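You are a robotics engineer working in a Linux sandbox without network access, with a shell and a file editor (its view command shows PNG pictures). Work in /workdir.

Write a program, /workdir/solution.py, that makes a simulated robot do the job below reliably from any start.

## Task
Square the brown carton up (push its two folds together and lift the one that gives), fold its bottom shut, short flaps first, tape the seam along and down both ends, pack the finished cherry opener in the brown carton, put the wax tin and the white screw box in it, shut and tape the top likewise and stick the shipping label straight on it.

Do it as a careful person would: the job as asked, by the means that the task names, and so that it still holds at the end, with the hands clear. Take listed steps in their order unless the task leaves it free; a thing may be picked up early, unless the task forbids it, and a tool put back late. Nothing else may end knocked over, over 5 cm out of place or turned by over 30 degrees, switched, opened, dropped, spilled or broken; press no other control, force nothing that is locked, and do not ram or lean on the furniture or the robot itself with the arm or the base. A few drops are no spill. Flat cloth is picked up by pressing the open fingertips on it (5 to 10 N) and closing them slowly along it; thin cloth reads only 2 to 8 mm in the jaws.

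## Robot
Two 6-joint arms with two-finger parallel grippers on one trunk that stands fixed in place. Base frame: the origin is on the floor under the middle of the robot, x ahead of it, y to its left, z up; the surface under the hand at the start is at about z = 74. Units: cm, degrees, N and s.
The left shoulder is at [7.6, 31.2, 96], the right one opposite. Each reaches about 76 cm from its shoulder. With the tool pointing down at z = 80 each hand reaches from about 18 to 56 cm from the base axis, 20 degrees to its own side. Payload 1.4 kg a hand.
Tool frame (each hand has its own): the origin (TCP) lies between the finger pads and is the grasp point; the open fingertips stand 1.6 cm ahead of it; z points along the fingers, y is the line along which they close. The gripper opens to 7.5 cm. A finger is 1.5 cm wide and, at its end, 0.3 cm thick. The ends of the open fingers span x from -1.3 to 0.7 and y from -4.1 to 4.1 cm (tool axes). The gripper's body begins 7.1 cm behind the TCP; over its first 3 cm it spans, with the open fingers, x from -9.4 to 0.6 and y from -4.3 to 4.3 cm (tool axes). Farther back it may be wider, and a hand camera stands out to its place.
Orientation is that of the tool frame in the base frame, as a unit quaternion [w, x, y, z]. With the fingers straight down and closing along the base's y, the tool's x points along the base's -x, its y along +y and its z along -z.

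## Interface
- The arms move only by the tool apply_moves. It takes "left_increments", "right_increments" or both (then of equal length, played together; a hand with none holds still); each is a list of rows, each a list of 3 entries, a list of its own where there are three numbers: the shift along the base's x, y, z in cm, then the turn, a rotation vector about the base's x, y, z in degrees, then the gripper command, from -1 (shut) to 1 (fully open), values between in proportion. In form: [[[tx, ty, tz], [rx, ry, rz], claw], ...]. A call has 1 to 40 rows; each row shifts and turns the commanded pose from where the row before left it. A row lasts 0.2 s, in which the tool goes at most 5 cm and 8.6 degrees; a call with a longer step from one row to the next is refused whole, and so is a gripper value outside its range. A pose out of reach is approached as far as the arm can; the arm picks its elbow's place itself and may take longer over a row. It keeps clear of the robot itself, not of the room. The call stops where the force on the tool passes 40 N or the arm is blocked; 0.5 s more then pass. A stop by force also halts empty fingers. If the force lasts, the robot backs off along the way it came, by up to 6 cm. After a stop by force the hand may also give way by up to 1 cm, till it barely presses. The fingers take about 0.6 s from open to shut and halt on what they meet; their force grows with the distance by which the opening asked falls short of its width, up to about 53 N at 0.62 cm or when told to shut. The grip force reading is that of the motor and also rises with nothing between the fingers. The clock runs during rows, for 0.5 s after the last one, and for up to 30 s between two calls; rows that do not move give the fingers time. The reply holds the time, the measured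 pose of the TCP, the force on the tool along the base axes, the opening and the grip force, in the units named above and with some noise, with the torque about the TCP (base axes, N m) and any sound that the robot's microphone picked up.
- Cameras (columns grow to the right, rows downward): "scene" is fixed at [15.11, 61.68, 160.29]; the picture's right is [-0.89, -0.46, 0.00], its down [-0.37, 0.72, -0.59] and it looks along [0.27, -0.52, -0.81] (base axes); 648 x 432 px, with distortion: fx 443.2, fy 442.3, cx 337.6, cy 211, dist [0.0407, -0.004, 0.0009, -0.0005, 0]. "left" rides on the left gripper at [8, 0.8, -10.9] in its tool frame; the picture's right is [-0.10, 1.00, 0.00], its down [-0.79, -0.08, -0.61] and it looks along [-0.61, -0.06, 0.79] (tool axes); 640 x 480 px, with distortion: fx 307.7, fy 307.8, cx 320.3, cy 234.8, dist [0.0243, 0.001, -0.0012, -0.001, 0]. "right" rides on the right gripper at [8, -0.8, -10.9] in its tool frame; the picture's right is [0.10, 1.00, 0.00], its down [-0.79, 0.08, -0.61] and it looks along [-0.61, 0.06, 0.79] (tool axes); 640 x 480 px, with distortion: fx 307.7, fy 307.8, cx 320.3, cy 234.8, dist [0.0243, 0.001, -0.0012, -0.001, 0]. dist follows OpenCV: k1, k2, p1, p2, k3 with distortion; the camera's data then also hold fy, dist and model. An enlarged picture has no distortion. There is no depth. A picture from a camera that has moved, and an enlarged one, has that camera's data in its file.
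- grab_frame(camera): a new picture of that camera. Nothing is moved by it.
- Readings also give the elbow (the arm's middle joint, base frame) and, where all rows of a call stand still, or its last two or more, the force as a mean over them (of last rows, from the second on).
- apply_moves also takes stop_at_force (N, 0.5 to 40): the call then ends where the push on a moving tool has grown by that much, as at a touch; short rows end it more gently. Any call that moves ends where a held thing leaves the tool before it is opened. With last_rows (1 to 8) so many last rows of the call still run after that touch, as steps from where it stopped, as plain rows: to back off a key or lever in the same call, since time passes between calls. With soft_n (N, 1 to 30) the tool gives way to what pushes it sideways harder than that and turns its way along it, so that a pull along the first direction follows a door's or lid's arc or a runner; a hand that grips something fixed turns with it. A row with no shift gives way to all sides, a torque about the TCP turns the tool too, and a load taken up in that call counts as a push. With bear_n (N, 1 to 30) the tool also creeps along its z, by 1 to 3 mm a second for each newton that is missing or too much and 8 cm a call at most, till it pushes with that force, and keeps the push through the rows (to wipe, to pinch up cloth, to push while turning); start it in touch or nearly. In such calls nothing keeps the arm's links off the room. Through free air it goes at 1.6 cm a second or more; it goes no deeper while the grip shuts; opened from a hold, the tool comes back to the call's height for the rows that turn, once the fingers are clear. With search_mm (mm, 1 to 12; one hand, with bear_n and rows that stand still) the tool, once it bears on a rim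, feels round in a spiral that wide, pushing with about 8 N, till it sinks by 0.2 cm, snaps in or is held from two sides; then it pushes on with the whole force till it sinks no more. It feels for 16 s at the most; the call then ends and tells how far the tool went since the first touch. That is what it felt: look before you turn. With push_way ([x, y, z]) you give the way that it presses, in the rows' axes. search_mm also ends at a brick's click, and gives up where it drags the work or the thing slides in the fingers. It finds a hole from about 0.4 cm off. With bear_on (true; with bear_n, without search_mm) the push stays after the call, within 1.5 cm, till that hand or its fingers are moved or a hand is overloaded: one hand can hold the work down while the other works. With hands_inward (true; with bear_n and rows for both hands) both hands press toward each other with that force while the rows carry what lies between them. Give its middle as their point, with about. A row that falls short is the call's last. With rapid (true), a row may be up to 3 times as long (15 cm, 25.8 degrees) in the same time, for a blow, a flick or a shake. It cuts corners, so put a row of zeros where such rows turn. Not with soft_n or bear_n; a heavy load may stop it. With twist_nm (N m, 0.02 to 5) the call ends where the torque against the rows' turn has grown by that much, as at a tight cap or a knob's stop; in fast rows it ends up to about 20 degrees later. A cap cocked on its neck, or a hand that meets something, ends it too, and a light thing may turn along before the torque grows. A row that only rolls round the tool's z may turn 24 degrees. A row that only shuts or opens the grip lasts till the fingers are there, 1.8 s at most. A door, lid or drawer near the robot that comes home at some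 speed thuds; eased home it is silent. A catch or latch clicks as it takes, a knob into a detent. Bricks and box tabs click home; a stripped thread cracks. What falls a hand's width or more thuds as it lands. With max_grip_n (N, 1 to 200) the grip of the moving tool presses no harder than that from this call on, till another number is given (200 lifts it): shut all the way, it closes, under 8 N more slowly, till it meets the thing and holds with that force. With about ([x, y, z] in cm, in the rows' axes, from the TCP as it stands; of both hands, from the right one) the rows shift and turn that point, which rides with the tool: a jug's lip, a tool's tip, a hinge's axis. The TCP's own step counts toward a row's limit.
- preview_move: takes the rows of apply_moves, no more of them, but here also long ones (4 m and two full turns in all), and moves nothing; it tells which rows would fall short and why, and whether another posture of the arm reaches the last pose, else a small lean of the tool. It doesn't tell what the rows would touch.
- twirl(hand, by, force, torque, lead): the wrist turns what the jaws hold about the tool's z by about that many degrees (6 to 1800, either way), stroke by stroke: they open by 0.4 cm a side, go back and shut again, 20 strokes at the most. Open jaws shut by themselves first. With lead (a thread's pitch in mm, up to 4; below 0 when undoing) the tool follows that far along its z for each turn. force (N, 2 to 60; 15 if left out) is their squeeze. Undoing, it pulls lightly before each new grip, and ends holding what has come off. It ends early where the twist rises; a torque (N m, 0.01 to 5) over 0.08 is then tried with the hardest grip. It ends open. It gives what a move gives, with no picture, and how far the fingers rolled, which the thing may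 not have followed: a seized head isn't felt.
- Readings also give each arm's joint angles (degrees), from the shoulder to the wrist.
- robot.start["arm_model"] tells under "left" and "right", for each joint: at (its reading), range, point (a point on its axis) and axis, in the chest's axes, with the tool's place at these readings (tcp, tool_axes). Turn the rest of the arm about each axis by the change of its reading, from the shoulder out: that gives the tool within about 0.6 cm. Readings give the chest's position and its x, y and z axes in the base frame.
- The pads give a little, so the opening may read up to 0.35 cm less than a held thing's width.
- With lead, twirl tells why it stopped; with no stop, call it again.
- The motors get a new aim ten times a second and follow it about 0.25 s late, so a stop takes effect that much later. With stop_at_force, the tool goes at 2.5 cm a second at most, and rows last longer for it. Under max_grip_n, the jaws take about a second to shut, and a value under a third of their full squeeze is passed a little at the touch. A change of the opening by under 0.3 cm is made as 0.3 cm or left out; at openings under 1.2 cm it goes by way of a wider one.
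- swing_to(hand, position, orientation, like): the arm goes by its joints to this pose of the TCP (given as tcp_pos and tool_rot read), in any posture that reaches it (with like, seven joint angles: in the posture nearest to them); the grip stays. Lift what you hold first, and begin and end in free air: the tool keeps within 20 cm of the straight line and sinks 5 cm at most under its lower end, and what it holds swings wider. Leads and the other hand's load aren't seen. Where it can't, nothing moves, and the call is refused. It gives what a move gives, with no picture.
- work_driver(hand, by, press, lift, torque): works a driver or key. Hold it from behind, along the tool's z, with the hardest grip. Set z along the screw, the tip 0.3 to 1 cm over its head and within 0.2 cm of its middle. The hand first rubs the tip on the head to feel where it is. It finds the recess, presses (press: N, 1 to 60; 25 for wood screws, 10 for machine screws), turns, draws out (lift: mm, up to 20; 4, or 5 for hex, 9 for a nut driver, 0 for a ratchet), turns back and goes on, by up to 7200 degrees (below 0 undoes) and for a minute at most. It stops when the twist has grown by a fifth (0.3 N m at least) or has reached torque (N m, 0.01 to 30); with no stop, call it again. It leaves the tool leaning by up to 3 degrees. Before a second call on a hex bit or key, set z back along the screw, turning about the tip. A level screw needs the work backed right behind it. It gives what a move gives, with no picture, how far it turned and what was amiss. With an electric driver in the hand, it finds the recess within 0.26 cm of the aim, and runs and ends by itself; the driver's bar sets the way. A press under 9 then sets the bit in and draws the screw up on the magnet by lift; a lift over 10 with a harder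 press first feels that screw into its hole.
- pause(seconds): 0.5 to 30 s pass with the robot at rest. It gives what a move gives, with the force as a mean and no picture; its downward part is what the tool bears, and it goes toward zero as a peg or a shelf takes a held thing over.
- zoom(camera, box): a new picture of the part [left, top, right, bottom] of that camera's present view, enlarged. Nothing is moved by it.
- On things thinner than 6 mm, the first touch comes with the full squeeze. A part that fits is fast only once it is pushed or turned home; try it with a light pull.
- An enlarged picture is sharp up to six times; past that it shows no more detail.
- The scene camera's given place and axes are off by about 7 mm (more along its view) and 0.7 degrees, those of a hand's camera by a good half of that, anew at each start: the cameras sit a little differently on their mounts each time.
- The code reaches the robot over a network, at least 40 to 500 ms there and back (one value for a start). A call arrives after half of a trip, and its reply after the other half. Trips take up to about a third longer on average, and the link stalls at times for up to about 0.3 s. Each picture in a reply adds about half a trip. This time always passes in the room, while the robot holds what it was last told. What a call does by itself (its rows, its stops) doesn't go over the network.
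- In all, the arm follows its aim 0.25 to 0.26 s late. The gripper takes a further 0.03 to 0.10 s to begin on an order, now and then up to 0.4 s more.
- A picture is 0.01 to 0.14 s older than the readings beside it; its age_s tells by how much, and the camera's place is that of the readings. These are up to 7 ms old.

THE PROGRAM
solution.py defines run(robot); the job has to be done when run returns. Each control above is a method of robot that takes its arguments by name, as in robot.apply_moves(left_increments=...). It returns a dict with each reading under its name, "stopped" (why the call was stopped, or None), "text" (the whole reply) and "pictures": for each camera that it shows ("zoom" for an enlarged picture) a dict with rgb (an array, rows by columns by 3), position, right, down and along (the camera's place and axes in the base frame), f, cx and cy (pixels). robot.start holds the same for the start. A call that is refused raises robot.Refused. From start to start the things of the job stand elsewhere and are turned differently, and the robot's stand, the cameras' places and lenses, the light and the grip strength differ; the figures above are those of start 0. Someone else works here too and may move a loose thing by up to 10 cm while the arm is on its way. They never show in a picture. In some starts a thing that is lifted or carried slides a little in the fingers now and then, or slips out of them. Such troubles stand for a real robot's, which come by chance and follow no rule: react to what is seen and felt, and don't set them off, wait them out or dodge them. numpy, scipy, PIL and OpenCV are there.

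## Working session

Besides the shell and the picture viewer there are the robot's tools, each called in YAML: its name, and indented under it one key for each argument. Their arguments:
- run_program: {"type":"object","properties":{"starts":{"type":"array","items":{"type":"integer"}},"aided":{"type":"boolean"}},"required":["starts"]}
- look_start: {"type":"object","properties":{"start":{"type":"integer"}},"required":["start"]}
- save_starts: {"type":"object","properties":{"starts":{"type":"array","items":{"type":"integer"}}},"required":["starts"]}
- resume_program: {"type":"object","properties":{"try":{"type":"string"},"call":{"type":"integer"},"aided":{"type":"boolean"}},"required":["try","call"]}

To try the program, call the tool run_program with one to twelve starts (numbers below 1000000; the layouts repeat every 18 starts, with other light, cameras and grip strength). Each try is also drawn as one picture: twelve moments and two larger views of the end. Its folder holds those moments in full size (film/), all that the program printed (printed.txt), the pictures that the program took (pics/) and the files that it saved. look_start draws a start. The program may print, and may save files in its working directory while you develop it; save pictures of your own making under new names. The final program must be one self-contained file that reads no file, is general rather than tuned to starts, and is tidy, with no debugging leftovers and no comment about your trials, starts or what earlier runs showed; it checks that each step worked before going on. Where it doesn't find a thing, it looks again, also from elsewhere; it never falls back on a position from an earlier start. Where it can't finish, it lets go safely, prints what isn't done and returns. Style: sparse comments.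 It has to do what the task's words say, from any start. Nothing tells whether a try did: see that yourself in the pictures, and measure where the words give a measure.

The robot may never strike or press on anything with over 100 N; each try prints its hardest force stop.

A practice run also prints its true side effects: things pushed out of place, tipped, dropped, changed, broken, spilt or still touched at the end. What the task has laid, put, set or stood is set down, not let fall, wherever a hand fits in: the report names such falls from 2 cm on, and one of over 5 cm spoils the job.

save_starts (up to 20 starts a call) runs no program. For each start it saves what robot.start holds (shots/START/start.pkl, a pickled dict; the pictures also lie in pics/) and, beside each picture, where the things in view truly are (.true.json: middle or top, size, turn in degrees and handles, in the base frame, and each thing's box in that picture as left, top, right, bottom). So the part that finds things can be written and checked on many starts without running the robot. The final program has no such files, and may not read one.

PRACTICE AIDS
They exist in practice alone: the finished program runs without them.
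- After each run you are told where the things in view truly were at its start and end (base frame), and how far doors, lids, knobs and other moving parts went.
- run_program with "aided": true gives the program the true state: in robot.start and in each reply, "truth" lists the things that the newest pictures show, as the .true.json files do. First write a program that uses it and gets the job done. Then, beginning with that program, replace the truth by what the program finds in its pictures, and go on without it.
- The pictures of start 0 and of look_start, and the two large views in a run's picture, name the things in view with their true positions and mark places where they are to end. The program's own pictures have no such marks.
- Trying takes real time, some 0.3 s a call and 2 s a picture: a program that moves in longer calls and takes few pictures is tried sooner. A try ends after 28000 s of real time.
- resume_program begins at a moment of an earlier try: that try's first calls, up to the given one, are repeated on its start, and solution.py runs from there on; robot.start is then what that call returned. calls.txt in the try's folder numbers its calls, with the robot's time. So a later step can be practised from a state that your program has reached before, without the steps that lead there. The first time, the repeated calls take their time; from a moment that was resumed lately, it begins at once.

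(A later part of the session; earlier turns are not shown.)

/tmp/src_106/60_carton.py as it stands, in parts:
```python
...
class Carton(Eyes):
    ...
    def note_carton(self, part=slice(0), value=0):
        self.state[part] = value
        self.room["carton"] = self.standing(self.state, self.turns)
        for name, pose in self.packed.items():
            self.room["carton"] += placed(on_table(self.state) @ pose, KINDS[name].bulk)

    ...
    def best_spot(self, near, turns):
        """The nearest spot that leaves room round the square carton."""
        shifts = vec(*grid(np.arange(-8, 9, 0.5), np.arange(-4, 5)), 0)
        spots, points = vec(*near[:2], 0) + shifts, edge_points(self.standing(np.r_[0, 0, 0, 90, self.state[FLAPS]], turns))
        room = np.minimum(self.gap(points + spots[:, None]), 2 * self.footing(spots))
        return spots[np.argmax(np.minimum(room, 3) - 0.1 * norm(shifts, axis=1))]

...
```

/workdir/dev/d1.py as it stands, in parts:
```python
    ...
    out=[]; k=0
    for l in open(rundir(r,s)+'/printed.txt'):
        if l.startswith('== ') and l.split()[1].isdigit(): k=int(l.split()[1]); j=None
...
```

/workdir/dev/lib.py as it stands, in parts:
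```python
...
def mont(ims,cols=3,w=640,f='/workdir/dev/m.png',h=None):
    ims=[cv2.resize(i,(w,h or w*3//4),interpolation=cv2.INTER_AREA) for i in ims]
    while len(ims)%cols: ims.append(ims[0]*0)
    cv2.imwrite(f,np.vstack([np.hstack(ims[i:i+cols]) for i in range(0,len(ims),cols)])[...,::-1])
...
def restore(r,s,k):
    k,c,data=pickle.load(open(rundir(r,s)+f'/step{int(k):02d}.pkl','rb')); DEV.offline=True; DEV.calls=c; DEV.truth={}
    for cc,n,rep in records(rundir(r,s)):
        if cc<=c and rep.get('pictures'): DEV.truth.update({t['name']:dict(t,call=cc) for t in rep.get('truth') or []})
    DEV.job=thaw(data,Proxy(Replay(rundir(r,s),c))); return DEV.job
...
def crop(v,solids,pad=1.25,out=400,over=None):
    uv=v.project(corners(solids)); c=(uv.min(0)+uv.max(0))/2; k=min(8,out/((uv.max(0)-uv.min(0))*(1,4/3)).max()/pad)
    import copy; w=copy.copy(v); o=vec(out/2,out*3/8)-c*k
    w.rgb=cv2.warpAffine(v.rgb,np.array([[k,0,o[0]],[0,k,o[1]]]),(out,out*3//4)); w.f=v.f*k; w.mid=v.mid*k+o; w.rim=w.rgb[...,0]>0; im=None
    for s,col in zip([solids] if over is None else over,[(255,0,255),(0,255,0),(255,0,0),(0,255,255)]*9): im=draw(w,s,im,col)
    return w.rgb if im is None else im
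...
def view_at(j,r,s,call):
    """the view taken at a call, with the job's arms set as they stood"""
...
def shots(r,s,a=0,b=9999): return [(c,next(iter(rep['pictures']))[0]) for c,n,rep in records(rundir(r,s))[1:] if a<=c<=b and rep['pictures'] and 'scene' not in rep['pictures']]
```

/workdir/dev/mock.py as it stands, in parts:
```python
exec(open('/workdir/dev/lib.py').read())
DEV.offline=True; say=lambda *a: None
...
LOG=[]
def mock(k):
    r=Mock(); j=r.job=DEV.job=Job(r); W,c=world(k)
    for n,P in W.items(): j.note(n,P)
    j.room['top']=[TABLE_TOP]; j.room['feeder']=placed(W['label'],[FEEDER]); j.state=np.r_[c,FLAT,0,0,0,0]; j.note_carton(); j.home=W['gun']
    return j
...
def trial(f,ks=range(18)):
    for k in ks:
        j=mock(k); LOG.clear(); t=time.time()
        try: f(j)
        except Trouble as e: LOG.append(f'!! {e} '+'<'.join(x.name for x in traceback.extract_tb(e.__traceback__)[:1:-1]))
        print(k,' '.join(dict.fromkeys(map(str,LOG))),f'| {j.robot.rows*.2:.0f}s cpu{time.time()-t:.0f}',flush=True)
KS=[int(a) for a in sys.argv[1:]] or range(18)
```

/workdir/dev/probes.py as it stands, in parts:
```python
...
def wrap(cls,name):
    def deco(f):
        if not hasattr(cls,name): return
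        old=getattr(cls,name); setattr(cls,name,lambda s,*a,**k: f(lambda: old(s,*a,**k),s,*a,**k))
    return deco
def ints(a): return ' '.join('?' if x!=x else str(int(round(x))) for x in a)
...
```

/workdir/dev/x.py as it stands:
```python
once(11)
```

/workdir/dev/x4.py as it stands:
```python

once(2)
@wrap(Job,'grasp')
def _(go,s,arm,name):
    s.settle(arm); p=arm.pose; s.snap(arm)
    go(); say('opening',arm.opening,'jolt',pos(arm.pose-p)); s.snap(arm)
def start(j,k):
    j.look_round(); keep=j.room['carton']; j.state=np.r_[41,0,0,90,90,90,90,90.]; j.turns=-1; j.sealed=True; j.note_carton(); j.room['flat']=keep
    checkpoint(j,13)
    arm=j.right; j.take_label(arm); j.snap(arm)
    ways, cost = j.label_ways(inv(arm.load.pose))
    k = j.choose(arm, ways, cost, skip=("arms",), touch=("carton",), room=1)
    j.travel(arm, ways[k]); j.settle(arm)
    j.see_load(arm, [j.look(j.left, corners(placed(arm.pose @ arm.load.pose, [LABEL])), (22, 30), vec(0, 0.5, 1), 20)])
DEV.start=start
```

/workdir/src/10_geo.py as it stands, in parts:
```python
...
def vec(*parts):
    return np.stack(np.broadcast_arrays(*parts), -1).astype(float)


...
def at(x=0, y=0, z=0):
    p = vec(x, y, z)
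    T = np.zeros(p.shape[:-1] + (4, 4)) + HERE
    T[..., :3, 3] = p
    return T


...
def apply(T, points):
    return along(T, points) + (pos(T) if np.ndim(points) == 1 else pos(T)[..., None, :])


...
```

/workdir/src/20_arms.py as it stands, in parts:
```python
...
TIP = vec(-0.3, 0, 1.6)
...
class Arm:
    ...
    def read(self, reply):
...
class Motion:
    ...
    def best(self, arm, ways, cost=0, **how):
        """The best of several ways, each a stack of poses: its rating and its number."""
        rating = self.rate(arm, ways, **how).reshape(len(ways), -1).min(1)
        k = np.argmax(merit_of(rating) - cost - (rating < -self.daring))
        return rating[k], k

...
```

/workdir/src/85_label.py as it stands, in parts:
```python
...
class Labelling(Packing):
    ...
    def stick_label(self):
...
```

```bash
cd /workdir && grep -n "see_label\|sight" dev/mock.py | cut -c1-200; echo "Job.sight_label=lambda s,a,p: p" >> dev/mock.py; cat > dev/t8.py <<'E'
exec(open('/workdir/dev/mock.py').read())
@wrap(Job,'grasp')
def _(go,s,a,n):
    e=inv(s.place['label'])@a.goal; LOG.append(f'z {ints(e[:3,2]*100)} bend {np.degrees(np.arctan(e[0,1]/e[2,1])):.0f} twist {np.degrees(np.arctan(e[1,1]/e[2,1])):.0f} tip {apply(e,TIP)}'); go()
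@wrap(Job,'choose')
def _(go,s,*a,**k): LOG.append(f'r{s.best(*a,**k)[0]:.2f}'); return go()
def f(j):
    for a in j.arms: a.base=at(-.7); a.idle=True
    j.turns=-1; j.sealed=True; j.state[3:]=90; j.note_carton(slice(3),j.best_spot(vec(41,2),j.turns))
    for n in('opener','tin','box'): del j.room[n]
    j.stick_label()
WARN=0;trial(f,KS)
E
dev/both dev/t8.py | cut -c1-200
```

```text
35:Job.see_label=lambda s: True
0 r1.00 z 76 -64 -9 bend 4 twist -3 tip [-4.  -0.   7.6] | 88s cpu1
1 r1.00 z 81 -34 -48 bend 29 twist -4 tip [-4.   2.   8.6] | 91s cpu2
2 r1.00 z 85 -17 -49 bend 30 twist -2 tip [-4.  -0.   8.6] | 89s cpu1
3 r0.48 z 50 -69 -52 bend 27 twist -21 tip [-4.   0.   8.5] r1.00 | 88s cpu1
4 r1.00 z 74 -49 -45 bend 29 twist -6 tip [-4.  -0.   8.6] | 88s cpu1
5 r0.73 z 85 15 -50 bend 30 twist 6 tip [-4.   0.   8.6] r1.00 | 89s cpu1
6 r0.99 z 81 -34 -48 bend 29 twist -4 tip [-4.   2.   8.6] r1.00 | 88s cpu1
7 r1.00 z 74 -49 -45 bend 29 twist -6 tip [-4.  -0.   8.6] | 91s cpu1
8 r0.95 z 85 -17 -49 bend 30 twist 0 tip [-4.   0.   8.7] r1.00 | 91s cpu1
9 r1.00 z 82 0 -57 bend 35 twist 0 tip [-4.   2.   8.9] | 88s cpu1
10 r0.98 z 81 -17 -57 bend 35 twist -1 tip [-4.   0.   8.9] r1.00 | 87s cpu1
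11 r0.95 z 87 0 -50 bend 30 twist 0 tip [-4.   0.   8.7] r1.00 | 86s cpu1
12 r1.00 z 74 -49 -45 bend 29 twist -6 tip [-4.  -0.   8.6] | 90s cpu1
13 r1.00 z 74 -49 -45 bend 29 twist -6 tip [-4.  -0.   8.6] | 88s cpu1
14 r0.82 z 81 -34 -48 bend 29 twist -4 tip [-4.   2.   8.6] r1.00 | 87s cpu1
15 r0.20 z 65 -60 -46 bend 26 twist -14 tip [-4.  -2.   8.5] r1.00 | 87s cpu1
16 r0.95 z 65 -63 -42 bend 28 twist -7 tip [-4.  -0.   8.5] r1.00 | 87s cpu1
17 r1.00 z 74 -49 -45 bend 29 twist -6 tip [-4.  -0.   8.6] | 87s cpu1
```

```bash
cd /workdir; cp -r src /tmp/src_109; python3 dev/build.py x.py
```

```text
2317 lines
```

run_program:
  starts: [219,222,232,221,231,216,217,224,226,229]

```text
start 219: the program ran to its end; ended at 1538 s after 709 calls; force stops 0; side effects: none; picture: runs/109_start219/film.png
truly, at the start (base frame, cm): brown carton middle [30.9, -8.0, 74.2], turned -78.0 degrees; finished cherry opener middle [32.4, 24.4, 76.0], turned -175.0 degrees; brown carton inside top [25.6, -9.1, 82.6], turned -78.0 degrees; wax tin middle [59.4, 26.0, 75.1], turned 79.0 degrees; white screw box middle [54.5, 17.3, 75.0], turned -101.0 degrees; shipping label middle [55.5, -46.0, 81.5], turned -56.0 degrees; wax rag middle [43.5, 54.3, 90.1], its own corners [[32.7, 64.8, 90.1], [32.8, 44.1, 90.1], [53.7, 44.1, 90.1], [53.6, 64.9, 90.1]], 100% lying open; brown carton back wall middle [34.2, -24.1, 75.1], turned to 178.0 degrees (shut 90.0, open 0.0); brown carton back bottom flap middle [24.2, -26.2, 75.1], turned to 0.0 degrees (shut 90.0, open 0.0); brown carton front bottom flap middle [20.9, -10.0, 74.2], turned to 0.0 degrees (shut 90.0, open 0.0); brown carton back top flap middle [44.3, -22.0, 75.1], turned to 0.0 degrees (shut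 90.0, open 0.0); brown carton left wall middle [29.6, -1.3, 74.9], turned to 2.0 degrees (shut 90.0, open 0.0); brown carton left bottom flap middle [19.9, -3.3, 74.9], turned to 0.0 degrees (shut 90.0, open 0.0); brown carton front top flap middle [41.0, -5.9, 74.2], turned to 0.0 degrees (shut 90.0, open 0.0); brown carton left top flap middle [39.2, 0.7, 74.9], turned to 0.0 degrees (shut 90.0, open 0.0); leaflet middle [61.2, -13.2, 87.3], turned -90.0 degrees
truly, at the end (base frame, cm): brown carton middle [51.2, 1.4, 80.2], turned -90.0 degrees; shipping label middle [46.8, 1.2, 86.5], turned 0.0 degrees; wax rag middle [43.5, 54.3, 90.1], its own corners [[32.7, 64.8, 90.1], [32.8, 44.1, 90.1], [53.7, 44.1, 90.1], [53.6, 64.9, 90.1]], 100% lying open; brown carton right top flap middle [42.8, -9.6, 85.6], turned to 94.7 degrees (shut 90.0, open 0.0); brown carton left top flap middle [42.7, 12.4, 85.6], turned to 94.4 degrees (shut 90.0, open 0.0); glue bottle middle [66.8, 47.0, 98.7], turned -90.0 degrees; brown carton left wall middle [42.7, 16.5, 80.2], turned to 89.6 degrees (shut 90.0, open 0.0); blue tape gun middle [31.9, -45.6, 76.9], turned 8.0 degrees; brown carton back top flap middle [38.5, 1.3, 86.3], turned to 90.2 degrees (shut 90.0, open 0.0)
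truly, parts that move: brown carton back wall turns from 90 (shut) to 0 (open) degrees: 178 at the start, 46.2 to 178 on the way, 90.4 at the end; brown carton back bottom flap turns from 90 (shut) to 0 (open) degrees: 0 at the start, 0 to 90.7 on the way, 90 at the end; brown carton front bottom flap turns from 90 (shut) to 0 (open) degrees: 0 at the start, 0 to 90.6 on the way, 90 at the end; brown carton back top flap turns from 90 (shut) to 0 (open) degrees: 0 at the start, -0.2 to 90.6 on the way, 90.2 at the end; brown carton left wall turns from 90 (shut) to 0 (open) degrees: 2 at the start, 2 to 133.8 on the way, 89.6 at the end; brown carton left bottom flap turns from 90 (shut) to 0 (open) degrees: 0 at the start, 0 to 159.1 on the way, 89.7 at the end; brown carton front top flap turns from 90 (shut) to 0 (open) degrees: 0 at the start, -1.7 to 90.6 on the way, 90.5 at the end; brown carton left top flap turns from 90 (shut) to 0 (open) degrees: 0 at the start, 0 to 156.2 on the way, 94.4 at the end

start 222: the program ran to its end; ended at 1610 s after 727 calls; force stops 0; side effects: none; picture: runs/109_start222/film.png
truly, at the start (base frame, cm): brown carton middle [40.5, 1.7, 74.2], turned -81.0 degrees; finished cherry opener middle [37.4, 37.4, 76.0], turned 177.0 degrees; brown carton inside top [35.1, 0.9, 82.6], turned -81.0 degrees; wax tin middle [57.4, 32.2, 75.1], turned -9.0 degrees; white screw box middle [70.4, 26.8, 75.0], turned -30.0 degrees; shipping label middle [63.6, -37.0, 81.5], turned -98.0 degrees; brown carton left wall middle [39.5, 8.4, 74.9], turned to 2.0 degrees (shut 90.0, open 0.0); brown carton left bottom flap middle [29.7, 6.9, 74.9], turned to 0.0 degrees (shut 90.0, open 0.0); brown carton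 back bottom flap middle [32.8, -16.1, 75.1], turned to 0.0 degrees (shut 90.0, open 0.0); brown carton left top flap middle [49.2, 9.8, 74.9], turned to 0.0 degrees (shut 90.0, open 0.0); brown carton front bottom flap middle [30.3, 0.2, 74.2], turned to 0.0 degrees (shut 90.0, open 0.0); brown carton back wall middle [42.9, -14.6, 75.1], turned to 178.0 degrees (shut 90.0, open 0.0); brown carton front top flap middle [50.6, 3.2, 74.2], turned to 0.0 degrees (shut 90.0, open 0.0); brown carton back top flap middle [53.1, -13.1, 75.1], turned to 0.0 degrees (shut 90.0, open 0.0); blue tape gun middle [40.4, -37.6, 76.9], turned 10.0 degrees; leaflet middle [69.1, -3.5, 87.3], turned -83.0 degrees
truly, at the end (base frame, cm): brown carton middle [51.3, 5.2, 80.2], turned -89.0 degrees; shipping label middle [46.9, 5.1, 86.5], turned 0.0 degrees; brown carton left top flap middle [42.6, 15.9, 85.4], turned to 97.2 degrees (shut 90.0, open 0.0); brown carton left wall middle [42.5, 20.1, 80.2], turned to 89.2 degrees (shut 90.0, open 0.0); blue tape gun middle [40.4, -38.0, 76.9], turned 9.0 degrees; brown carton back top flap middle [38.6, 4.7, 86.3], turned to 90.5 degrees (shut 90.0, open 0.0)
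truly, parts that move: brown carton left wall turns from 90 (shut) to 0 (open) degrees: 2 at the start, 2 to 131.7 on the way, 89.2 at the end; brown carton left bottom flap turns from 90 (shut) to 0 (open) degrees: 0 at the start, 0 to 161 on the way, 89.7 at the end; brown carton back bottom flap turns from 90 (shut) to 0 (open) degrees: 0 at the start, 0 to 90.6 on the way, 90 at the end; brown carton left top flap turns from 90 (shut) to 0 (open) degrees: 0 at the start, 0 to 161.3 on the way, 97.2 at the end; brown carton front bottom flap turns from 90 (shut) to 0 (open) degrees: 0 at the start, 0 to 90.7 on the way, 90 at the end; brown carton back wall turns from 90 (shut) to 0 (open) degrees: 178 at the start, 48.3 to 178 on the way, 90.8 at the end; brown carton front top flap turns from 90 (shut) to 0 (open) degrees: 0 at the start, -2.6 to 90.7 on the way, 90.6 at the end; brown carton back top flap turns from 90 (shut) to 0 (open) degrees: 0 at the start, -0.1 to 90.6 on the way, 90.5 at the end

start 232: the program ran to its end; ended at 1514 s after 709 calls; force stops 0; side effects: none; picture: runs/109_start232/film.png
truly, at the start (base frame, cm): brown carton middle [42.1, 4.2, 74.2], turned -76.0 degrees; finished cherry opener middle [37.1, 37.5, 76.0], turned -179.0 degrees; brown carton inside top [36.8, 2.9, 82.6], turned -76.0 degrees; wax tin middle [67.7, 38.3, 75.1], turned -147.0 degrees; white screw box middle [57.1, 31.0, 75.0], turned 116.0 degrees; shipping label middle [72.0, -35.8, 81.5], turned -66.0 degrees; brown carton back bottom flap middle [36.0, -14.3, 75.1], turned to 0.0 degrees (shut 90.0, open 0.0); brown carton front bottom flap middle [32.1, 1.7, 74.2], turned to 0.0 degrees (shut 90.0, open 0.0); brown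 carton left bottom flap middle [30.9, 8.4, 74.9], turned to 0.0 degrees (shut 90.0, open 0.0); brown carton left wall middle [40.5, 10.8, 74.9], turned to 2.0 degrees (shut 90.0, open 0.0); brown carton back wall middle [46.0, -11.8, 75.1], turned to 178.0 degrees (shut 90.0, open 0.0); brown carton left top flap middle [50.1, 13.1, 74.9], turned to 0.0 degrees (shut 90.0, open 0.0); brown carton front top flap middle [52.0, 6.6, 74.2], turned to 0.0 degrees (shut 90.0, open 0.0); brown carton back top flap middle [56.0, -9.4, 75.1], turned to 0.0 degrees (shut 90.0, open 0.0); blue tape gun middle [40.4, -37.6, 76.9], turned 10.0 degrees; wax rag middle [53.5, 64.3, 90.1], its own corners [[42.7, 74.8, 90.1], [42.8, 54.1, 90.1], [63.7, 54.1, 90.1], [63.6, 74.9, 90.1]], 100% lying open
truly, at the end (base frame, cm): brown carton middle [50.9, 4.9, 80.2], turned -89.0 degrees; shipping label middle [47.0, 4.6, 86.5], turned 1.0 degrees; brown carton left top flap middle [42.4, 15.7, 85.4], turned to 97.1 degrees (shut 90.0, open 0.0); brown carton left wall middle [42.2, 19.8, 80.2], turned to 89.1 degrees (shut 90.0, open 0.0); blue tape gun middle [40.3, -37.8, 76.9], turned 10.0 degrees; wax rag middle [53.5, 64.3, 90.1], its own corners [[42.7, 74.8, 90.1], [42.8, 54.1, 90.1], [63.7, 54.1, 90.1], [63.6, 74.9, 90.1]], 100% lying open; brown carton back top flap middle [38.3, 4.5, 86.3], turned to 90.2 degrees (shut 90.0, open 0.0)
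truly, parts that move: brown carton back bottom flap turns from 90 (shut) to 0 (open) degrees: 0 at the start, 0 to 90.7 on the way, 90 at the end; brown carton front bottom flap turns from 90 (shut) to 0 (open) degrees: 0 at the start, 0 to 90.6 on the way, 90 at the end; brown carton left bottom flap turns from 90 (shut) to 0 (open) degrees: 0 at the start, 0 to 161 on the way, 89.7 at the end; brown carton left wall turns from 90 (shut) to 0 (open) degrees: 2 at the start, 2 to 134.7 on the way, 89.1 at the end; brown carton back wall turns from 90 (shut) to 0 (open) degrees: 178 at the start, 45.3 to 178 on the way, 90.9 at the end; brown carton left top flap turns from 90 (shut) to 0 (open) degrees: 0 at the start, 0 to 159.5 on the way, 97.1 at the end; brown carton front top flap turns from 90 (shut) to 0 (open) degrees: 0 at the start, -2.7 to 90.7 on the way, 90.6 at the end; brown carton back top flap turns from 90 (shut) to 0 (open) degrees: 0 at the start, -0.2 to 90.6 on the way, 90.2 at the end

start 221: the program ran to its end; ended at 1785 s after 824 calls; force stops 0; side effects: none; picture: runs/109_start221/film.png
truly, at the start (base frame, cm): brown carton middle [47.1, 11.8, 74.2], turned -93.0 degrees; finished cherry opener middle [43.7, 41.6, 76.0], turned -179.0 degrees; brown carton inside top [41.6, 12.0, 82.6], turned -93.0 degrees; wax tin middle [68.8, 29.9, 75.1], turned 39.0 degrees; white screw box middle [76.6, 39.2, 75.0], turned -104.0 degrees; shipping label middle [76.1, -29.7, 81.5], turned -125.0 degrees; brown carton left bottom flap middle [37.5, 19.0, 74.9], turned to 0.0 degrees (shut 90.0, open 0.0); brown carton back bottom flap middle [36.0, -4.2, 75.1], turned to 0.0 degrees (shut 90.0, open 0.0); brown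 carton front bottom flap middle [36.8, 12.3, 74.2], turned to 0.0 degrees (shut 90.0, open 0.0); brown carton right bottom flap middle [36.1, -11.0, 74.5], turned to -0.0 degrees (shut 90.0, open 0.0); brown carton left wall middle [47.4, 18.5, 74.9], turned to 2.0 degrees (shut 90.0, open 0.0); brown carton back wall middle [46.3, -4.7, 75.1], turned to 178.0 degrees (shut 90.0, open 0.0); brown carton left top flap middle [57.3, 18.0, 74.9], turned to 0.0 degrees (shut 90.0, open 0.0); brown carton back top flap middle [56.5, -5.2, 75.1], turned to 0.0 degrees (shut 90.0, open 0.0); brown carton front top flap middle [57.3, 11.3, 74.2], turned to 0.0 degrees (shut 90.0, open 0.0); blue tape gun middle [45.4, -32.6, 76.9], turned 10.0 degrees
truly, at the end (base frame, cm): brown carton middle [50.6, 4.6, 80.2], turned -91.0 degrees; shipping label middle [46.4, 4.0, 86.5], turned -1.0 degrees; brown carton left top flap middle [42.4, 15.6, 85.3], turned to 98.5 degrees (shut 90.0, open 0.0); brown carton right top flap middle [41.9, -6.4, 85.7], turned to 93.2 degrees (shut 90.0, open 0.0); brown carton left wall middle [42.3, 19.8, 80.2], turned to 88.8 degrees (shut 90.0, open 0.0); blue tape gun middle [45.0, -33.0, 76.9], turned 8.0 degrees; brown carton right wall middle [41.9, -10.6, 80.2], turned to 88.8 degrees (shut 90.0, open 0.0); brown carton back top flap middle [37.9, 4.5, 86.3], turned to 90.1 degrees (shut 90.0, open 0.0)
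truly, parts that move: brown carton left bottom flap turns from 90 (shut) to 0 (open) degrees: 0 at the start, 0 to 160.9 on the way, 89.7 at the end; brown carton back bottom flap turns from 90 (shut) to 0 (open) degrees: 0 at the start, 0 to 90.6 on the way, 90 at the end; brown carton front bottom flap turns from 90 (shut) to 0 (open) degrees: 0 at the start, 0 to 90.6 on the way, 90 at the end; brown carton right bottom flap turns from 90 (shut) to 0 (open) degrees: -0 at the start, -0 to 160.8 on the way, 89.7 at the end; brown carton left wall turns from 90 (shut) to 0 (open) degrees: 2 at the start, 2 to 135 on the way, 88.8 at the end; brown carton back wall turns from 90 (shut) to 0 (open) degrees: 178 at the start, 45 to 178 on the way, 91.2 at the end; brown carton left top flap turns from 90 (shut) to 0 (open) degrees: 0 at the start, 0 to 163.7 on the way, 98.5 at the end; brown carton back top flap turns from 90 (shut) to 0 (open) degrees: 0 at the start, 0 to 90.4 on the way, 90.1 at the end

start 231: the program ran to its end; ended at 1875 s after 713 calls; force stops 0; side effects: none; picture: runs/109_start231/film.png
truly, at the start (base frame, cm): brown carton middle [42.2, 10.0, 74.2], turned -89.0 degrees; finished cherry opener middle [44.9, 41.8, 76.0], turned 179.0 degrees; brown carton inside top [36.7, 9.9, 82.6], turned -89.0 degrees; wax tin middle [69.3, 33.3, 75.1], turned 88.0 degrees; white screw box middle [73.8, 41.4, 75.0], turned -51.0 degrees; shipping label middle [69.2, -32.8, 81.5], turned -74.0 degrees; brown carton back bottom flap middle [32.2, -6.6, 75.1], turned to 0.0 degrees (shut 90.0, open 0.0); brown carton back wall middle [42.4, -6.5, 75.1], turned to 178.0 degrees (shut 90.0, open 0.0); brown carton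 front bottom flap middle [31.9, 9.8, 74.2], turned to 0.0 degrees (shut 90.0, open 0.0); brown carton left bottom flap middle [32.3, 16.6, 74.9], turned to 0.0 degrees (shut 90.0, open 0.0); brown carton left wall middle [42.1, 16.7, 74.9], turned to 2.0 degrees (shut 90.0, open 0.0); brown carton back top flap middle [52.7, -6.4, 75.1], turned to 0.0 degrees (shut 90.0, open 0.0); brown carton left top flap middle [52.0, 16.9, 74.9], turned to 0.0 degrees (shut 90.0, open 0.0); brown carton front top flap middle [52.5, 10.1, 74.2], turned to 0.0 degrees (shut 90.0, open 0.0); blue tape gun middle [45.4, -32.6, 76.9], turned 10.0 degrees
truly, at the end (base frame, cm): brown carton middle [49.6, 3.5, 80.2], turned -92.0 degrees; shipping label middle [45.0, 3.4, 86.5], turned -2.0 degrees; brown carton left top flap middle [41.7, 14.7, 85.6], turned to 94.6 degrees (shut 90.0, open 0.0); brown carton right top flap middle [40.7, -7.3, 85.5], turned to 96.0 degrees (shut 90.0, open 0.0); brown carton left wall middle [41.7, 18.8, 80.2], turned to 88.9 degrees (shut 90.0, open 0.0); brown carton right wall middle [40.6, -11.5, 80.2], turned to 88.9 degrees (shut 90.0, open 0.0); blue tape gun middle [45.1, -33.0, 76.9], turned 10.0 degrees; brown carton back top flap middle [37.0, 3.7, 86.3], turned to 90.2 degrees (shut 90.0, open 0.0); brown carton front top flap middle [45.5, 3.7, 86.3], turned to 90.5 degrees (shut 90.0, open 0.0)
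truly, parts that move: brown carton back bottom flap turns from 90 (shut) to 0 (open) degrees: 0 at the start, 0 to 90.6 on the way, 90 at the end; brown carton back wall turns from 90 (shut) to 0 (open) degrees: 178 at the start, 45 to 178 on the way, 91.1 at the end; brown carton front bottom flap turns from 90 (shut) to 0 (open) degrees: 0 at the start, 0 to 90.6 on the way, 90 at the end; brown carton left bottom flap turns from 90 (shut) to 0 (open) degrees: 0 at the start, 0 to 159.5 on the way, 89.7 at the end; brown carton left wall turns from 90 (shut) to 0 (open) degrees: 2 at the start, 2 to 135 on the way, 88.9 at the end; brown carton back top flap turns from 90 (shut) to 0 (open) degrees: 0 at the start, -0.1 to 90.5 on the way, 90.2 at the end; brown carton left top flap turns from 90 (shut) to 0 (open) degrees: 0 at the start, 0 to 155 on the way, 94.6 at the end; brown carton front top flap turns from 90 (shut) to 0 (open) degrees: 0 at the start, -1.9 to 90.6 on the way, 90.5 at the end

start 216: the program ran to its end; ended at 1712 s after 769 calls; force stops 0; side effects: none; picture: runs/109_start216/film.png
truly, at the start (base frame, cm): brown carton middle [45.0, -1.6, 74.2], turned -88.0 degrees; finished cherry opener middle [47.4, 23.9, 76.0], turned 175.0 degrees; brown carton inside top [39.5, -1.8, 82.6], turned -88.0 degrees; wax tin middle [67.5, 18.0, 75.1], turned 78.0 degrees; white screw box middle [69.8, 29.1, 75.0], turned -77.0 degrees; shipping label middle [68.4, -42.1, 81.5], turned -106.0 degrees; brown carton back bottom flap middle [35.4, -18.5, 75.1], turned to 0.0 degrees (shut 90.0, open 0.0); brown carton front bottom flap middle [34.7, -2.0, 74.2], turned to 0.0 degrees (shut 90.0, open 0.0); brown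 carton back wall middle [45.6, -18.1, 75.1], turned to 178.0 degrees (shut 90.0, open 0.0); brown carton left bottom flap middle [34.8, 4.7, 74.9], turned to 0.0 degrees (shut 90.0, open 0.0); brown carton left wall middle [44.7, 5.1, 74.9], turned to 2.0 degrees (shut 90.0, open 0.0); brown carton back top flap middle [55.9, -17.7, 75.1], turned to 0.0 degrees (shut 90.0, open 0.0); brown carton front top flap middle [55.2, -1.2, 74.2], turned to 0.0 degrees (shut 90.0, open 0.0); wax rag middle [58.5, 54.3, 90.1], its own corners [[47.7, 64.8, 90.1], [47.8, 44.1, 90.1], [68.7, 44.1, 90.1], [68.6, 64.9, 90.1]], 100% lying open; brown carton left top flap middle [54.6, 5.5, 74.9], turned to 0.0 degrees (shut 90.0, open 0.0); blue tape gun middle [45.4, -47.6, 76.9], turned 10.0 degrees
truly, at the end (base frame, cm): brown carton middle [48.8, 7.0, 80.2], turned -88.0 degrees; shipping label middle [44.6, 6.7, 86.5], turned 2.0 degrees; brown carton left top flap middle [40.0, 17.8, 85.4], turned to 96.6 degrees (shut 90.0, open 0.0); brown carton right top flap middle [40.8, -4.3, 85.5], turned to 95.7 degrees (shut 90.0, open 0.0); brown carton left wall middle [39.8, 21.9, 80.2], turned to 90.0 degrees (shut 90.0, open 0.0); brown carton right wall middle [40.9, -8.4, 80.2], turned to 90.0 degrees (shut 90.0, open 0.0); wax rag middle [58.5, 54.3, 90.1], its own corners [[47.7, 64.8, 90.1], [47.8, 44.1, 90.1], [68.7, 44.1, 90.1], [68.6, 64.9, 90.1]], 100% lying open; brown carton back top flap middle [36.2, 6.6, 86.3], turned to 90.3 degrees (shut 90.0, open 0.0); brown carton front top flap middle [44.6, 6.9, 86.3], turned to 90.6 degrees (shut 90.0, open 0.0)
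truly, parts that move: brown carton back bottom flap turns from 90 (shut) to 0 (open) degrees: 0 at the start, 0 to 90.7 on the way, 90 at the end; brown carton front bottom flap turns from 90 (shut) to 0 (open) degrees: 0 at the start, 0 to 90.7 on the way, 90 at the end; brown carton back wall turns from 90 (shut) to 0 (open) degrees: 178 at the start, 45 to 178 on the way, 90 at the end; brown carton left bottom flap turns from 90 (shut) to 0 (open) degrees: 0 at the start, 0 to 161.2 on the way, 89.7 at the end; brown carton left wall turns from 90 (shut) to 0 (open) degrees: 2 at the start, 2 to 135 on the way, 90 at the end; brown carton back top flap turns from 90 (shut) to 0 (open) degrees: 0 at the start, 0 to 90.7 on the way, 90.3 at the end; brown carton front top flap turns from 90 (shut) to 0 (open) degrees: 0 at the start, -1.3 to 90.7 on the way, 90.6 at the end; brown carton left top flap turns from 90 (shut) to 0 (open) degrees: 0 at the start, 0 to 160.6 on the way, 96.6 at the end

start 217: the program ran to its end; ended at 1610 s after 749 calls; force stops 0; side effects: none; picture: runs/109_start217/film.png
truly, at the start (base frame, cm): brown carton middle [29.4, 4.8, 74.2], turned -83.0 degrees; finished cherry opener middle [27.2, 32.7, 76.0], turned -180.0 degrees; brown carton inside top [24.0, 4.1, 82.6], turned -83.0 degrees; wax tin middle [47.8, 42.0, 75.1], turned -175.0 degrees; white screw box middle [49.1, 34.0, 75.0], turned 23.0 degrees; shipping label middle [54.3, -34.8, 81.5], turned -85.0 degrees; brown carton back wall middle [31.4, -11.6, 75.1], turned to 178.0 degrees (shut 90.0, open 0.0); brown carton front bottom flap middle [19.2, 3.6, 74.2], turned to 0.0 degrees (shut 90.0, open 0.0); brown carton back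 bottom flap middle [21.2, -12.8, 75.1], turned to 0.0 degrees (shut 90.0, open 0.0); brown carton left wall middle [28.6, 11.5, 74.9], turned to 2.0 degrees (shut 90.0, open 0.0); brown carton left bottom flap middle [18.8, 10.3, 74.9], turned to 0.0 degrees (shut 90.0, open 0.0); brown carton front top flap middle [39.6, 6.0, 74.2], turned to 0.0 degrees (shut 90.0, open 0.0); brown carton back top flap middle [41.5, -10.4, 75.1], turned to 0.0 degrees (shut 90.0, open 0.0); wax rag middle [43.5, 64.3, 90.1], its own corners [[32.7, 74.8, 90.1], [32.8, 54.1, 90.1], [53.7, 54.1, 90.1], [53.6, 74.9, 90.1]], 100% lying open; brown carton left top flap middle [38.4, 12.7, 74.9], turned to 0.0 degrees (shut 90.0, open 0.0); leaflet middle [56.4, 8.3, 87.3], turned -89.0 degrees
truly, at the end (base frame, cm): brown carton middle [45.0, 6.3, 80.2], turned -90.0 degrees; shipping label middle [40.7, 6.6, 86.5], turned -3.0 degrees; brown carton left top flap middle [36.7, 17.2, 85.5], turned to 95.1 degrees (shut 90.0, open 0.0); brown carton left wall middle [36.6, 21.4, 80.2], turned to 88.8 degrees (shut 90.0, open 0.0); brown carton right top flap middle [36.4, -4.8, 85.7], turned to 93.4 degrees (shut 90.0, open 0.0); wax rag middle [43.5, 64.3, 90.1], its own corners [[32.7, 74.8, 90.1], [32.8, 54.1, 90.1], [53.7, 54.1, 90.1], [53.6, 74.9, 90.1]], 100% lying open; blue tape gun middle [31.2, -38.8, 76.9], turned 22.0 degrees; brown carton right wall middle [36.4, -9.0, 80.2], turned to 88.8 degrees (shut 90.0, open 0.0); brown carton back top flap middle [32.3, 6.1, 86.3], turned to 90.1 degrees (shut 90.0, open 0.0); brown carton front top flap middle [40.8, 6.3, 86.3], turned to 90.5 degrees (shut 90.0, open 0.0); glue bottle middle [66.8, 57.0, 98.7], turned -90.0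 degrees; label feeder middle [56.9, -34.5, 77.7], turned -85.0 degrees
truly, parts that move: brown carton back wall turns from 90 (shut) to 0 (open) degrees: 178 at the start, 45.9 to 178 on the way, 91.2 at the end; brown carton front bottom flap turns from 90 (shut) to 0 (open) degrees: 0 at the start, 0 to 90.5 on the way, 90 at the end; brown carton back bottom flap turns from 90 (shut) to 0 (open) degrees: 0 at the start, 0 to 90.5 on the way, 90 at the end; brown carton left wall turns from 90 (shut) to 0 (open) degrees: 2 at the start, 2 to 134.1 on the way, 88.8 at the end; brown carton left bottom flap turns from 90 (shut) to 0 (open) degrees: 0 at the start, 0 to 160 on the way, 89.7 at the end; brown carton front top flap turns from 90 (shut) to 0 (open) degrees: 0 at the start, -2.1 to 90.6 on the way, 90.5 at the end; brown carton back top flap turns from 90 (shut) to 0 (open) degrees: 0 at the start, -0.5 to 90.4 on the way, 90.1 at the end; brown carton left top flap turns from 90 (shut) to 0 (open) degrees: 0 at the start, 0 to 158 on the way, 95.1 at the end

start 224: the program ran to its end; ended at 1520 s after 732 calls; force stops 0; side effects: none; picture: runs/109_start224/film.png
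truly, at the start (base frame, cm): brown carton middle [31.0, 2.0, 74.2], turned -86.0 degrees; finished cherry opener middle [29.5, 33.7, 76.0], turned 179.0 degrees; brown carton inside top [25.6, 1.6, 82.6], turned -86.0 degrees; wax tin middle [57.7, 39.3, 75.1], turned -120.0 degrees; white screw box middle [52.1, 27.1, 75.0], turned 43.0 degrees; shipping label middle [61.6, -34.7, 81.5], turned -93.0 degrees; brown carton front bottom flap middle [20.8, 1.2, 74.2], turned to 0.0 degrees (shut 90.0, open 0.0); brown carton back wall middle [32.3, -14.4, 75.1], turned to 178.0 degrees (shut 90.0, open 0.0); brown carton back bottom flap middle [22.1, -15.2, 75.1], turned to 0.0 degrees (shut 90.0, open 0.0); brown carton left wall middle [30.5, 8.8, 74.9], turned to 2.0 degrees (shut 90.0, open 0.0); brown carton left bottom flap middle [20.7, 8.0, 74.9], turned to 0.0 degrees (shut 90.0, open 0.0); brown carton front top flap middle [41.2, 2.8, 74.2], turned to 0.0 degrees (shut 90.0, open 0.0); brown carton back top flap middle [42.5, -13.6, 75.1], turned to 0.0 degrees (shut 90.0, open 0.0); brown carton left top flap middle [40.3, 9.5, 74.9], turned to 0.0 degrees (shut 90.0, open 0.0); leaflet middle [58.8, -2.3, 87.3], turned -85.0 degrees; blue tape gun middle [30.4, -37.6, 76.9], turned 10.0 degrees
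truly, at the end (base frame, cm): brown carton middle [46.0, 6.2, 80.2], turned -86.0 degrees; shipping label middle [41.3, 6.1, 86.5], turned 5.0 degrees; brown carton left top flap middle [36.8, 16.5, 85.4], turned to 96.7 degrees (shut 90.0, open 0.0); brown carton left wall middle [36.5, 20.6, 80.2], turned to 89.4 degrees (shut 90.0, open 0.0); brown carton right top flap middle [38.4, -5.5, 85.5], turned to 95.9 degrees (shut 90.0, open 0.0); blue tape gun middle [32.7, -38.0, 76.9], turned 22.0 degrees; wax rag middle [43.5, 64.3, 90.1], its own corners [[32.7, 74.8, 90.1], [32.8, 54.1, 90.1], [53.7, 54.1, 90.1], [53.6, 74.9, 90.1]], 100% lying open; brown carton right wall middle [38.7, -9.7, 80.2], turned to 89.4 degrees (shut 90.0, open 0.0); brown carton back top flap middle [33.4, 5.1, 86.3], turned to 90.2 degrees (shut 90.0, open 0.0); brown carton front top flap middle [41.8, 5.9, 86.3], turned to 90.6 degrees (shut 90.0, open 0.0); glue bottle middle [66.8, 57.0, 98.7], turned -90.0 degrees
truly, parts that move: brown carton front bottom flap turns from 90 (shut) to 0 (open) degrees: 0 at the start, 0 to 90.7 on the way, 90 at the end; brown carton back wall turns from 90 (shut) to 0 (open) degrees: 178 at the start, 48.4 to 178 on the way, 90.6 at the end; brown carton back bottom flap turns from 90 (shut) to 0 (open) degrees: 0 at the start, 0 to 90.7 on the way, 90 at the end; brown carton left wall turns from 90 (shut) to 0 (open) degrees: 2 at the start, 2 to 131.6 on the way, 89.4 at the end; brown carton left bottom flap turns from 90 (shut) to 0 (open) degrees: 0 at the start, -0.1 to 162.2 on the way, 89.7 at the end; brown carton front top flap turns from 90 (shut) to 0 (open) degrees: 0 at the start, -1.9 to 90.7 on the way, 90.6 at the end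; brown carton back top flap turns from 90 (shut) to 0 (open) degrees: 0 at the start, -0.1 to 90.6 on the way, 90.2 at the end; brown carton left top flap turns from 90 (shut) to 0 (open) degrees: 0 at the start, -0.1 to 160 on the way, 96.7 at the end

start 226: the program ran to its end; ended at 1551 s after 724 calls; force stops 0; side effects: none; picture: runs/109_start226/film.png
truly, at the start (base frame, cm): brown carton middle [35.7, -8.3, 74.2], turned -96.0 degrees; finished cherry opener middle [31.1, 21.9, 76.0], turned -179.0 degrees; brown carton inside top [30.3, -7.8, 82.6], turned -96.0 degrees; wax tin middle [50.5, 25.0, 75.1], turned 150.0 degrees; white screw box middle [62.9, 28.1, 75.0], turned 23.0 degrees; shipping label middle [65.0, -45.5, 81.5], turned -81.0 degrees; brown carton front bottom flap middle [25.5, -7.3, 74.2], turned to 0.0 degrees (shut 90.0, open 0.0); brown carton back wall middle [34.1, -24.7, 75.1], turned to 178.0 degrees (shut 90.0, open 0.0); brown carton back bottom flap middle [23.9, -23.7, 75.1], turned to 0.0 degrees (shut 90.0, open 0.0); wax rag middle [48.5, 54.3, 90.1], its own corners [[37.7, 64.8, 90.1], [37.8, 44.1, 90.1], [58.7, 44.1, 90.1], [58.6, 64.9, 90.1]], 100% lying open; brown carton left wall middle [36.3, -1.6, 74.9], turned to 2.0 degrees (shut 90.0, open 0.0); brown carton left bottom flap middle [26.5, -0.6, 74.9], turned to 0.0 degrees (shut 90.0, open 0.0); brown carton front top flap middle [45.9, -9.3, 74.2], turned to 0.0 degrees (shut 90.0, open 0.0); brown carton back top flap middle [44.3, -25.7, 75.1], turned to 0.0 degrees (shut 90.0, open 0.0); brown carton left top flap middle [46.2, -2.6, 74.9], turned to 0.0 degrees (shut 90.0, open 0.0); leaflet middle [64.5, -11.6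, 87.3], turned -97.0 degrees
truly, at the end (base frame, cm): brown carton middle [50.5, 1.2, 80.2], turned -86.0 degrees; shipping label middle [46.2, 1.3, 86.5], turned 4.0 degrees; wax rag middle [48.5, 54.3, 90.1], its own corners [[37.7, 64.8, 90.1], [37.8, 44.1, 90.1], [58.7, 44.1, 90.1], [58.6, 64.9, 90.1]], 100% lying open; brown carton left top flap middle [41.3, 11.7, 85.6], turned to 94.5 degrees (shut 90.0, open 0.0); brown carton right top flap middle [42.8, -10.3, 85.4], turned to 97.5 degrees (shut 90.0, open 0.0); brown carton left wall middle [41.1, 15.9, 80.2], turned to 90.4 degrees (shut 90.0, open 0.0); brown carton right wall middle [43.0, -14.4, 80.2], turned to 90.4 degrees (shut 90.0, open 0.0); glue bottle middle [71.8, 47.0, 98.7], turned -90.0 degrees; blue tape gun middle [36.2, -46.9, 76.9], turned 9.0 degrees; brown carton back top flap middle [37.8, 0.5, 86.3], turned to 90.2 degrees (shut 90.0, open 0.0)
truly, parts that move: brown carton front bottom flap turns from 90 (shut) to 0 (open) degrees: 0 at the start, 0 to 90.6 on the way, 90 at the end; brown carton back wall turns from 90 (shut) to 0 (open) degrees: 178 at the start, 45 to 178 on the way, 89.6 at the end; brown carton back bottom flap turns from 90 (shut) to 0 (open) degrees: 0 at the start, 0 to 90.6 on the way, 90 at the end; brown carton left wall turns from 90 (shut) to 0 (open) degrees: 2 at the start, 2 to 135 on the way, 90.4 at the end; brown carton left bottom flap turns from 90 (shut) to 0 (open) degrees: 0 at the start, 0 to 158.6 on the way, 89.7 at the end; brown carton front top flap turns from 90 (shut) to 0 (open) degrees: 0 at the start, -2 to 90.7 on the way, 90.6 at the end; brown carton back top flap turns from 90 (shut) to 0 (open) degrees: 0 at the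 start, -0.3 to 90.5 on the way, 90.2 at the end; brown carton left top flap turns from 90 (shut) to 0 (open) degrees: 0 at the start, 0 to 154.5 on the way, 94.5 at the end

start 229: the program ran to its end; ended at 1533 s after 701 calls; force stops 0; side effects: none; picture: runs/109_start229/film.png
truly, at the start (base frame, cm): brown carton middle [39.5, -2.8, 74.2], turned -90.0 degrees; finished cherry opener middle [39.0, 24.0, 76.0], turned 180.0 degrees; brown carton inside top [34.0, -2.8, 82.6], turned -90.0 degrees; wax tin middle [59.0, 30.3, 75.1], turned 144.0 degrees; white screw box middle [58.9, 0.7, 75.0], turned -70.0 degrees; shipping label middle [64.5, -44.0, 81.5], turned -90.0 degrees; brown carton back wall middle [39.5, -19.2, 75.1], turned to 178.0 degrees (shut 90.0, open 0.0); brown carton back bottom flap middle [29.2, -19.2, 75.1], turned to 0.0 degrees (shut 90.0, open 0.0); brown carton back top flap middle [49.8, -19.2, 75.1], turned to 0.0 degrees (shut 90.0, open 0.0); brown carton front bottom flap middle [29.2, -2.8, 74.2], turned to 0.0 degrees (shut 90.0, open 0.0); brown carton left bottom flap middle [29.6, 4.0, 74.9], turned to 0.0 degrees (shut 90.0, open 0.0); brown carton left wall middle [39.5, 4.0, 74.9], turned to 2.0 degrees (shut 90.0, open 0.0); brown carton front top flap middle [49.8, -2.8, 74.2], turned to 0.0 degrees (shut 90.0, open 0.0); brown carton left top flap middle [49.4, 4.0, 74.9], turned to 0.0 degrees (shut 90.0, open 0.0); blue tape gun middle [40.4, -47.6, 76.9], turned 10.0 degrees; leaflet middle [72.9, -12.0, 87.3], turned -90.0 degrees
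truly, at the end (base frame, cm): brown carton middle [49.4, 0.9, 80.2], turned -85.0 degrees; shipping label middle [45.2, 0.7, 86.5], turned 3.0 degrees; brown carton right top flap middle [42.0, -10.7, 85.5], turned to 96.2 degrees (shut 90.0, open 0.0); wax rag middle [53.5, 54.3, 90.1], its own corners [[42.7, 64.8, 90.1], [42.8, 44.1, 90.1], [63.7, 44.1, 90.1], [63.6, 64.9, 90.1]], 100% lying open; brown carton left top flap middle [39.9, 11.2, 85.5], turned to 95.5 degrees (shut 90.0, open 0.0); brown carton left wall middle [39.6, 15.4, 80.2], turned to 90.5 degrees (shut 90.0, open 0.0); brown carton back top flap middle [36.7, -0.1, 86.3], turned to 90.0 degrees (shut 90.0, open 0.0); brown carton front top flap middle [45.2, 0.5, 86.3], turned to 90.6 degrees (shut 90.0, open 0.0); blue tape gun middle [41.4, -47.1, 76.9], turned 9.0 degrees
truly, parts that move: brown carton back wall turns from 90 (shut) to 0 (open) degrees: 178 at the start, 45 to 178 on the way, 89.5 at the end; brown carton back bottom flap turns from 90 (shut) to 0 (open) degrees: 0 at the start, 0 to 90.6 on the way, 90 at the end; brown carton back top flap turns from 90 (shut) to 0 (open) degrees: 0 at the start, 0 to 90.6 on the way, 90 at the end; brown carton front bottom flap turns from 90 (shut) to 0 (open) degrees: 0 at the start, 0 to 90.7 on the way, 90 at the end; brown carton left bottom flap turns from 90 (shut) to 0 (open) degrees: 0 at the start, 0 to 158.1 on the way, 89.7 at the end; brown carton left wall turns from 90 (shut) to 0 (open) degrees: 2 at the start, 2 to 135 on the way, 90.5 at the end; brown carton front top flap turns from 90 (shut) to 0 (open) degrees: 0 at the start, -1.9 to 90.7 on the way, 90.6 at the end; brown carton left top flap turns from 90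 (shut) to 0 (open) degrees: 0 at the start, 0 to 158.6 on the way, 95.5 at the end
```

```bash
cd /workdir; dev/dg 109 | cut -c1-200
```

```text
--- 109_start216
4 #167 see k1 [37.8 -2.6 -11.1] 91 51 95 53 94 d [-0.5 0.5 -10.5] m0.94/1
5 #233 strip left R...R.R.RRRRRR
12 #594 load l [-0.3 -0.3 -1. ] [0.8 -2.3 0.3] m0.51
13 #708 !! the label is not where it was sight_label<take_label<stick_label
13 #720 !! the label is not where it was sight_label<take_label<stick_label
13 #732 sight [-0. 0. 0.] -0.0 m0.32
13 #735 sight [-0.1 -0.1 -0.2] 0.0 m0.40
13 #765 label True m1.00
14 == end #765 t1705 cpu55
--- 109_start217
13 #710 sight [-0.2 0. -0. ] -0.17 m0.83
13 #713 sight [-0.1 0.1 -0. ] -0.25 m0.86
13 #745 label True m0.95
14 == end #745 t1602 cpu59
--- 109_start219
13 #666 sight [-0.2 0. -0.3] -0.24 m0.76
13 #670 sight [0.1 -0. -0.1] -0.49 m0.74
13 #705 label True m1.02
14 == end #705 t1530 cpu57
droops #556l #559l #564l #567l #570l
--- 109_start221
2 #72 see k0 [36. -1.7 -2.1] 91 0 -1 0 0 d [0.1 -0.3 0. ] m0.74/18
5 #175 stopped in row 10 (right hand): the held thing left the tool; the comm send<move<pick<<lambda>
5 #175 !! move<pick<lift_gun<bring_gun<tape_seam
5 #258 load r [-0.5 0.5 -0.7] [-0.3 -7.2 -0.3] m0.50
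7 #379 !! the opener is not between the fingers grasp<pick<take_up<pack
12 #614 stopped in row 1 (left hand): the held thing left the tool; the comman snap send<move<rips<<lambda>
12 #614 !! move<rips<lay_strip<tape_seam
12 #622 locate gun False
13 #785 sight [0. 0. 0.] 0.0 m0.38
13 #788 sight [0. 0. 0.] 0.0 m0.38
13 #820 label True m1.02
14 == end #820 t1777 cpu64
--- 109_start222
2 #96 see k1 [31.7 -2.8 -19.4] 98 0 -1 -1 1 d [-5.3 0.2 -19.4] m0.94/37
4 #175 see k1 [37. -0.4 -10.3] 91 55 97 53 96 d [-1. 0.4 -9.2] m0.91/1
12 #571 load l [-0.2 -0.3 -1.2] [0.9 -1.9 0.3] m0.52
13 #689 sight [-0.5 0.1 -0.1] 0.11 m0.85
13 #692 sight [-0.1 -0.1 -0.1] -0.17 m0.84
13 #723 label True m1.00
14 == end #723 t1602 cpu54
droops #603r #616r #619r #622r #626r #629r #633r #644r
--- 109_start224
8 #416 stopped in row 6 (left hand): the held thing left the tool; the comman send<move<pick<<lambda>
8 #416 !! move<pick<take_up<pack
12 #591 load l [0.3 0. -1.4] [-0.6 -1.7 0.4] m0.49
13 #693 sight [0. 0.1 -0.3] -0.22 m1.00
13 #696 sight [0. 0.1 -0.1] -0.08 m1.00
13 #728 label True m0.87
14 == end #728 t1513 cpu56
--- 109_start226
5 #229 strip left RRR.....RRRRR
13 #686 sight [-0.3 0.1 -0.3] -0.09 m0.92
13 #688 sight [0. 0.3 -0.2] 0.19 m0.88
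13 #720 label True m1.04
14 == end #720 t1543 cpu54
droops #196l #652l
--- 109_start229
6 #325 see k0 [37.2 -5.7 -1.3] 91 -1 0 0 0 d [0.2 0.3 -1.3] m0.75/28
12 #555 load l [-0.7 -0.2 -0.5] [-0.5 -0.8 -0.3] m0.02
13 #663 sight [-0.3 0.1 -0.1] 0.02 m0.83
13 #666 sight [0.2 0.3 -0.2] 0.16 m0.81
13 #697 label True m0.93
14 == end #697 t1526 cpu56
--- 109_start231
12 #610 load r [-0.1 -0.1 -1.2] [0.1 -8.6 0.9] m0.64
13 #675 sight [-0.4 0.2 0. ] -0.13 m0.71
13 #678 sight [0. 0.3 -0. ] -0.16 m0.70
13 #709 label True m0.80
14 == end #709 t1866 cpu51
--- 109_start232
4 #162 see k1 [37.6 -0.5 -12. ] 92 52 97 53 98 d [-0.7 0.2 -9.3] m0.91/1
13 #671 sight [-0.1 0. -0.3] -0.24 m0.81
13 #674 sight [0.1 0.1 -0. ] -0.18 m0.80
13 #705 label True m1.02
14 == end #705 t1507 cpu50
droops #596r
```

```bash
cd /workdir && cat > dev/ends.py <<'E'
"""ends.py run: for each start the last view of the label and the two end views of each tape check"""
exec(open('/workdir/dev/lib.py').read())
r=sys.argv[1]; ims=[]
for d in sorted(glob.glob(f'/workdir/runs/{int(r):03d}_start*'))[int(sys.argv[2]):int(sys.argv[3])]:
    s=d.split('start')[1]; T=open(d+'/printed.txt').read()
    for k in (5,12,13):
        part=T.split(f'== {k} ')[1].split('== ')[0]; j=restore(r,s,k+1)
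        c=int(re.findall(r'#(\d+) (?:tape|label)',part)[-1]); S=[x for x,n in shots(r,s,0,c)]
        for x in (S[-1:] if k==13 else S[-4:-2]):
            v=view_at(j,r,s,x); im=crop(v,j.room['carton'],1.05,320,over=[]).copy(); cv2.putText(im,f'{s} {k}',(4,18),0,.6,(255,0,0),2); ims.append(im)
mont(ims,5,320)
E
dev/py dev/ends.py 109 0 5 && cp dev/m.png /tmp/m1.png; dev/py dev/ends.py 109 5 10
```

```text
(no output)
```

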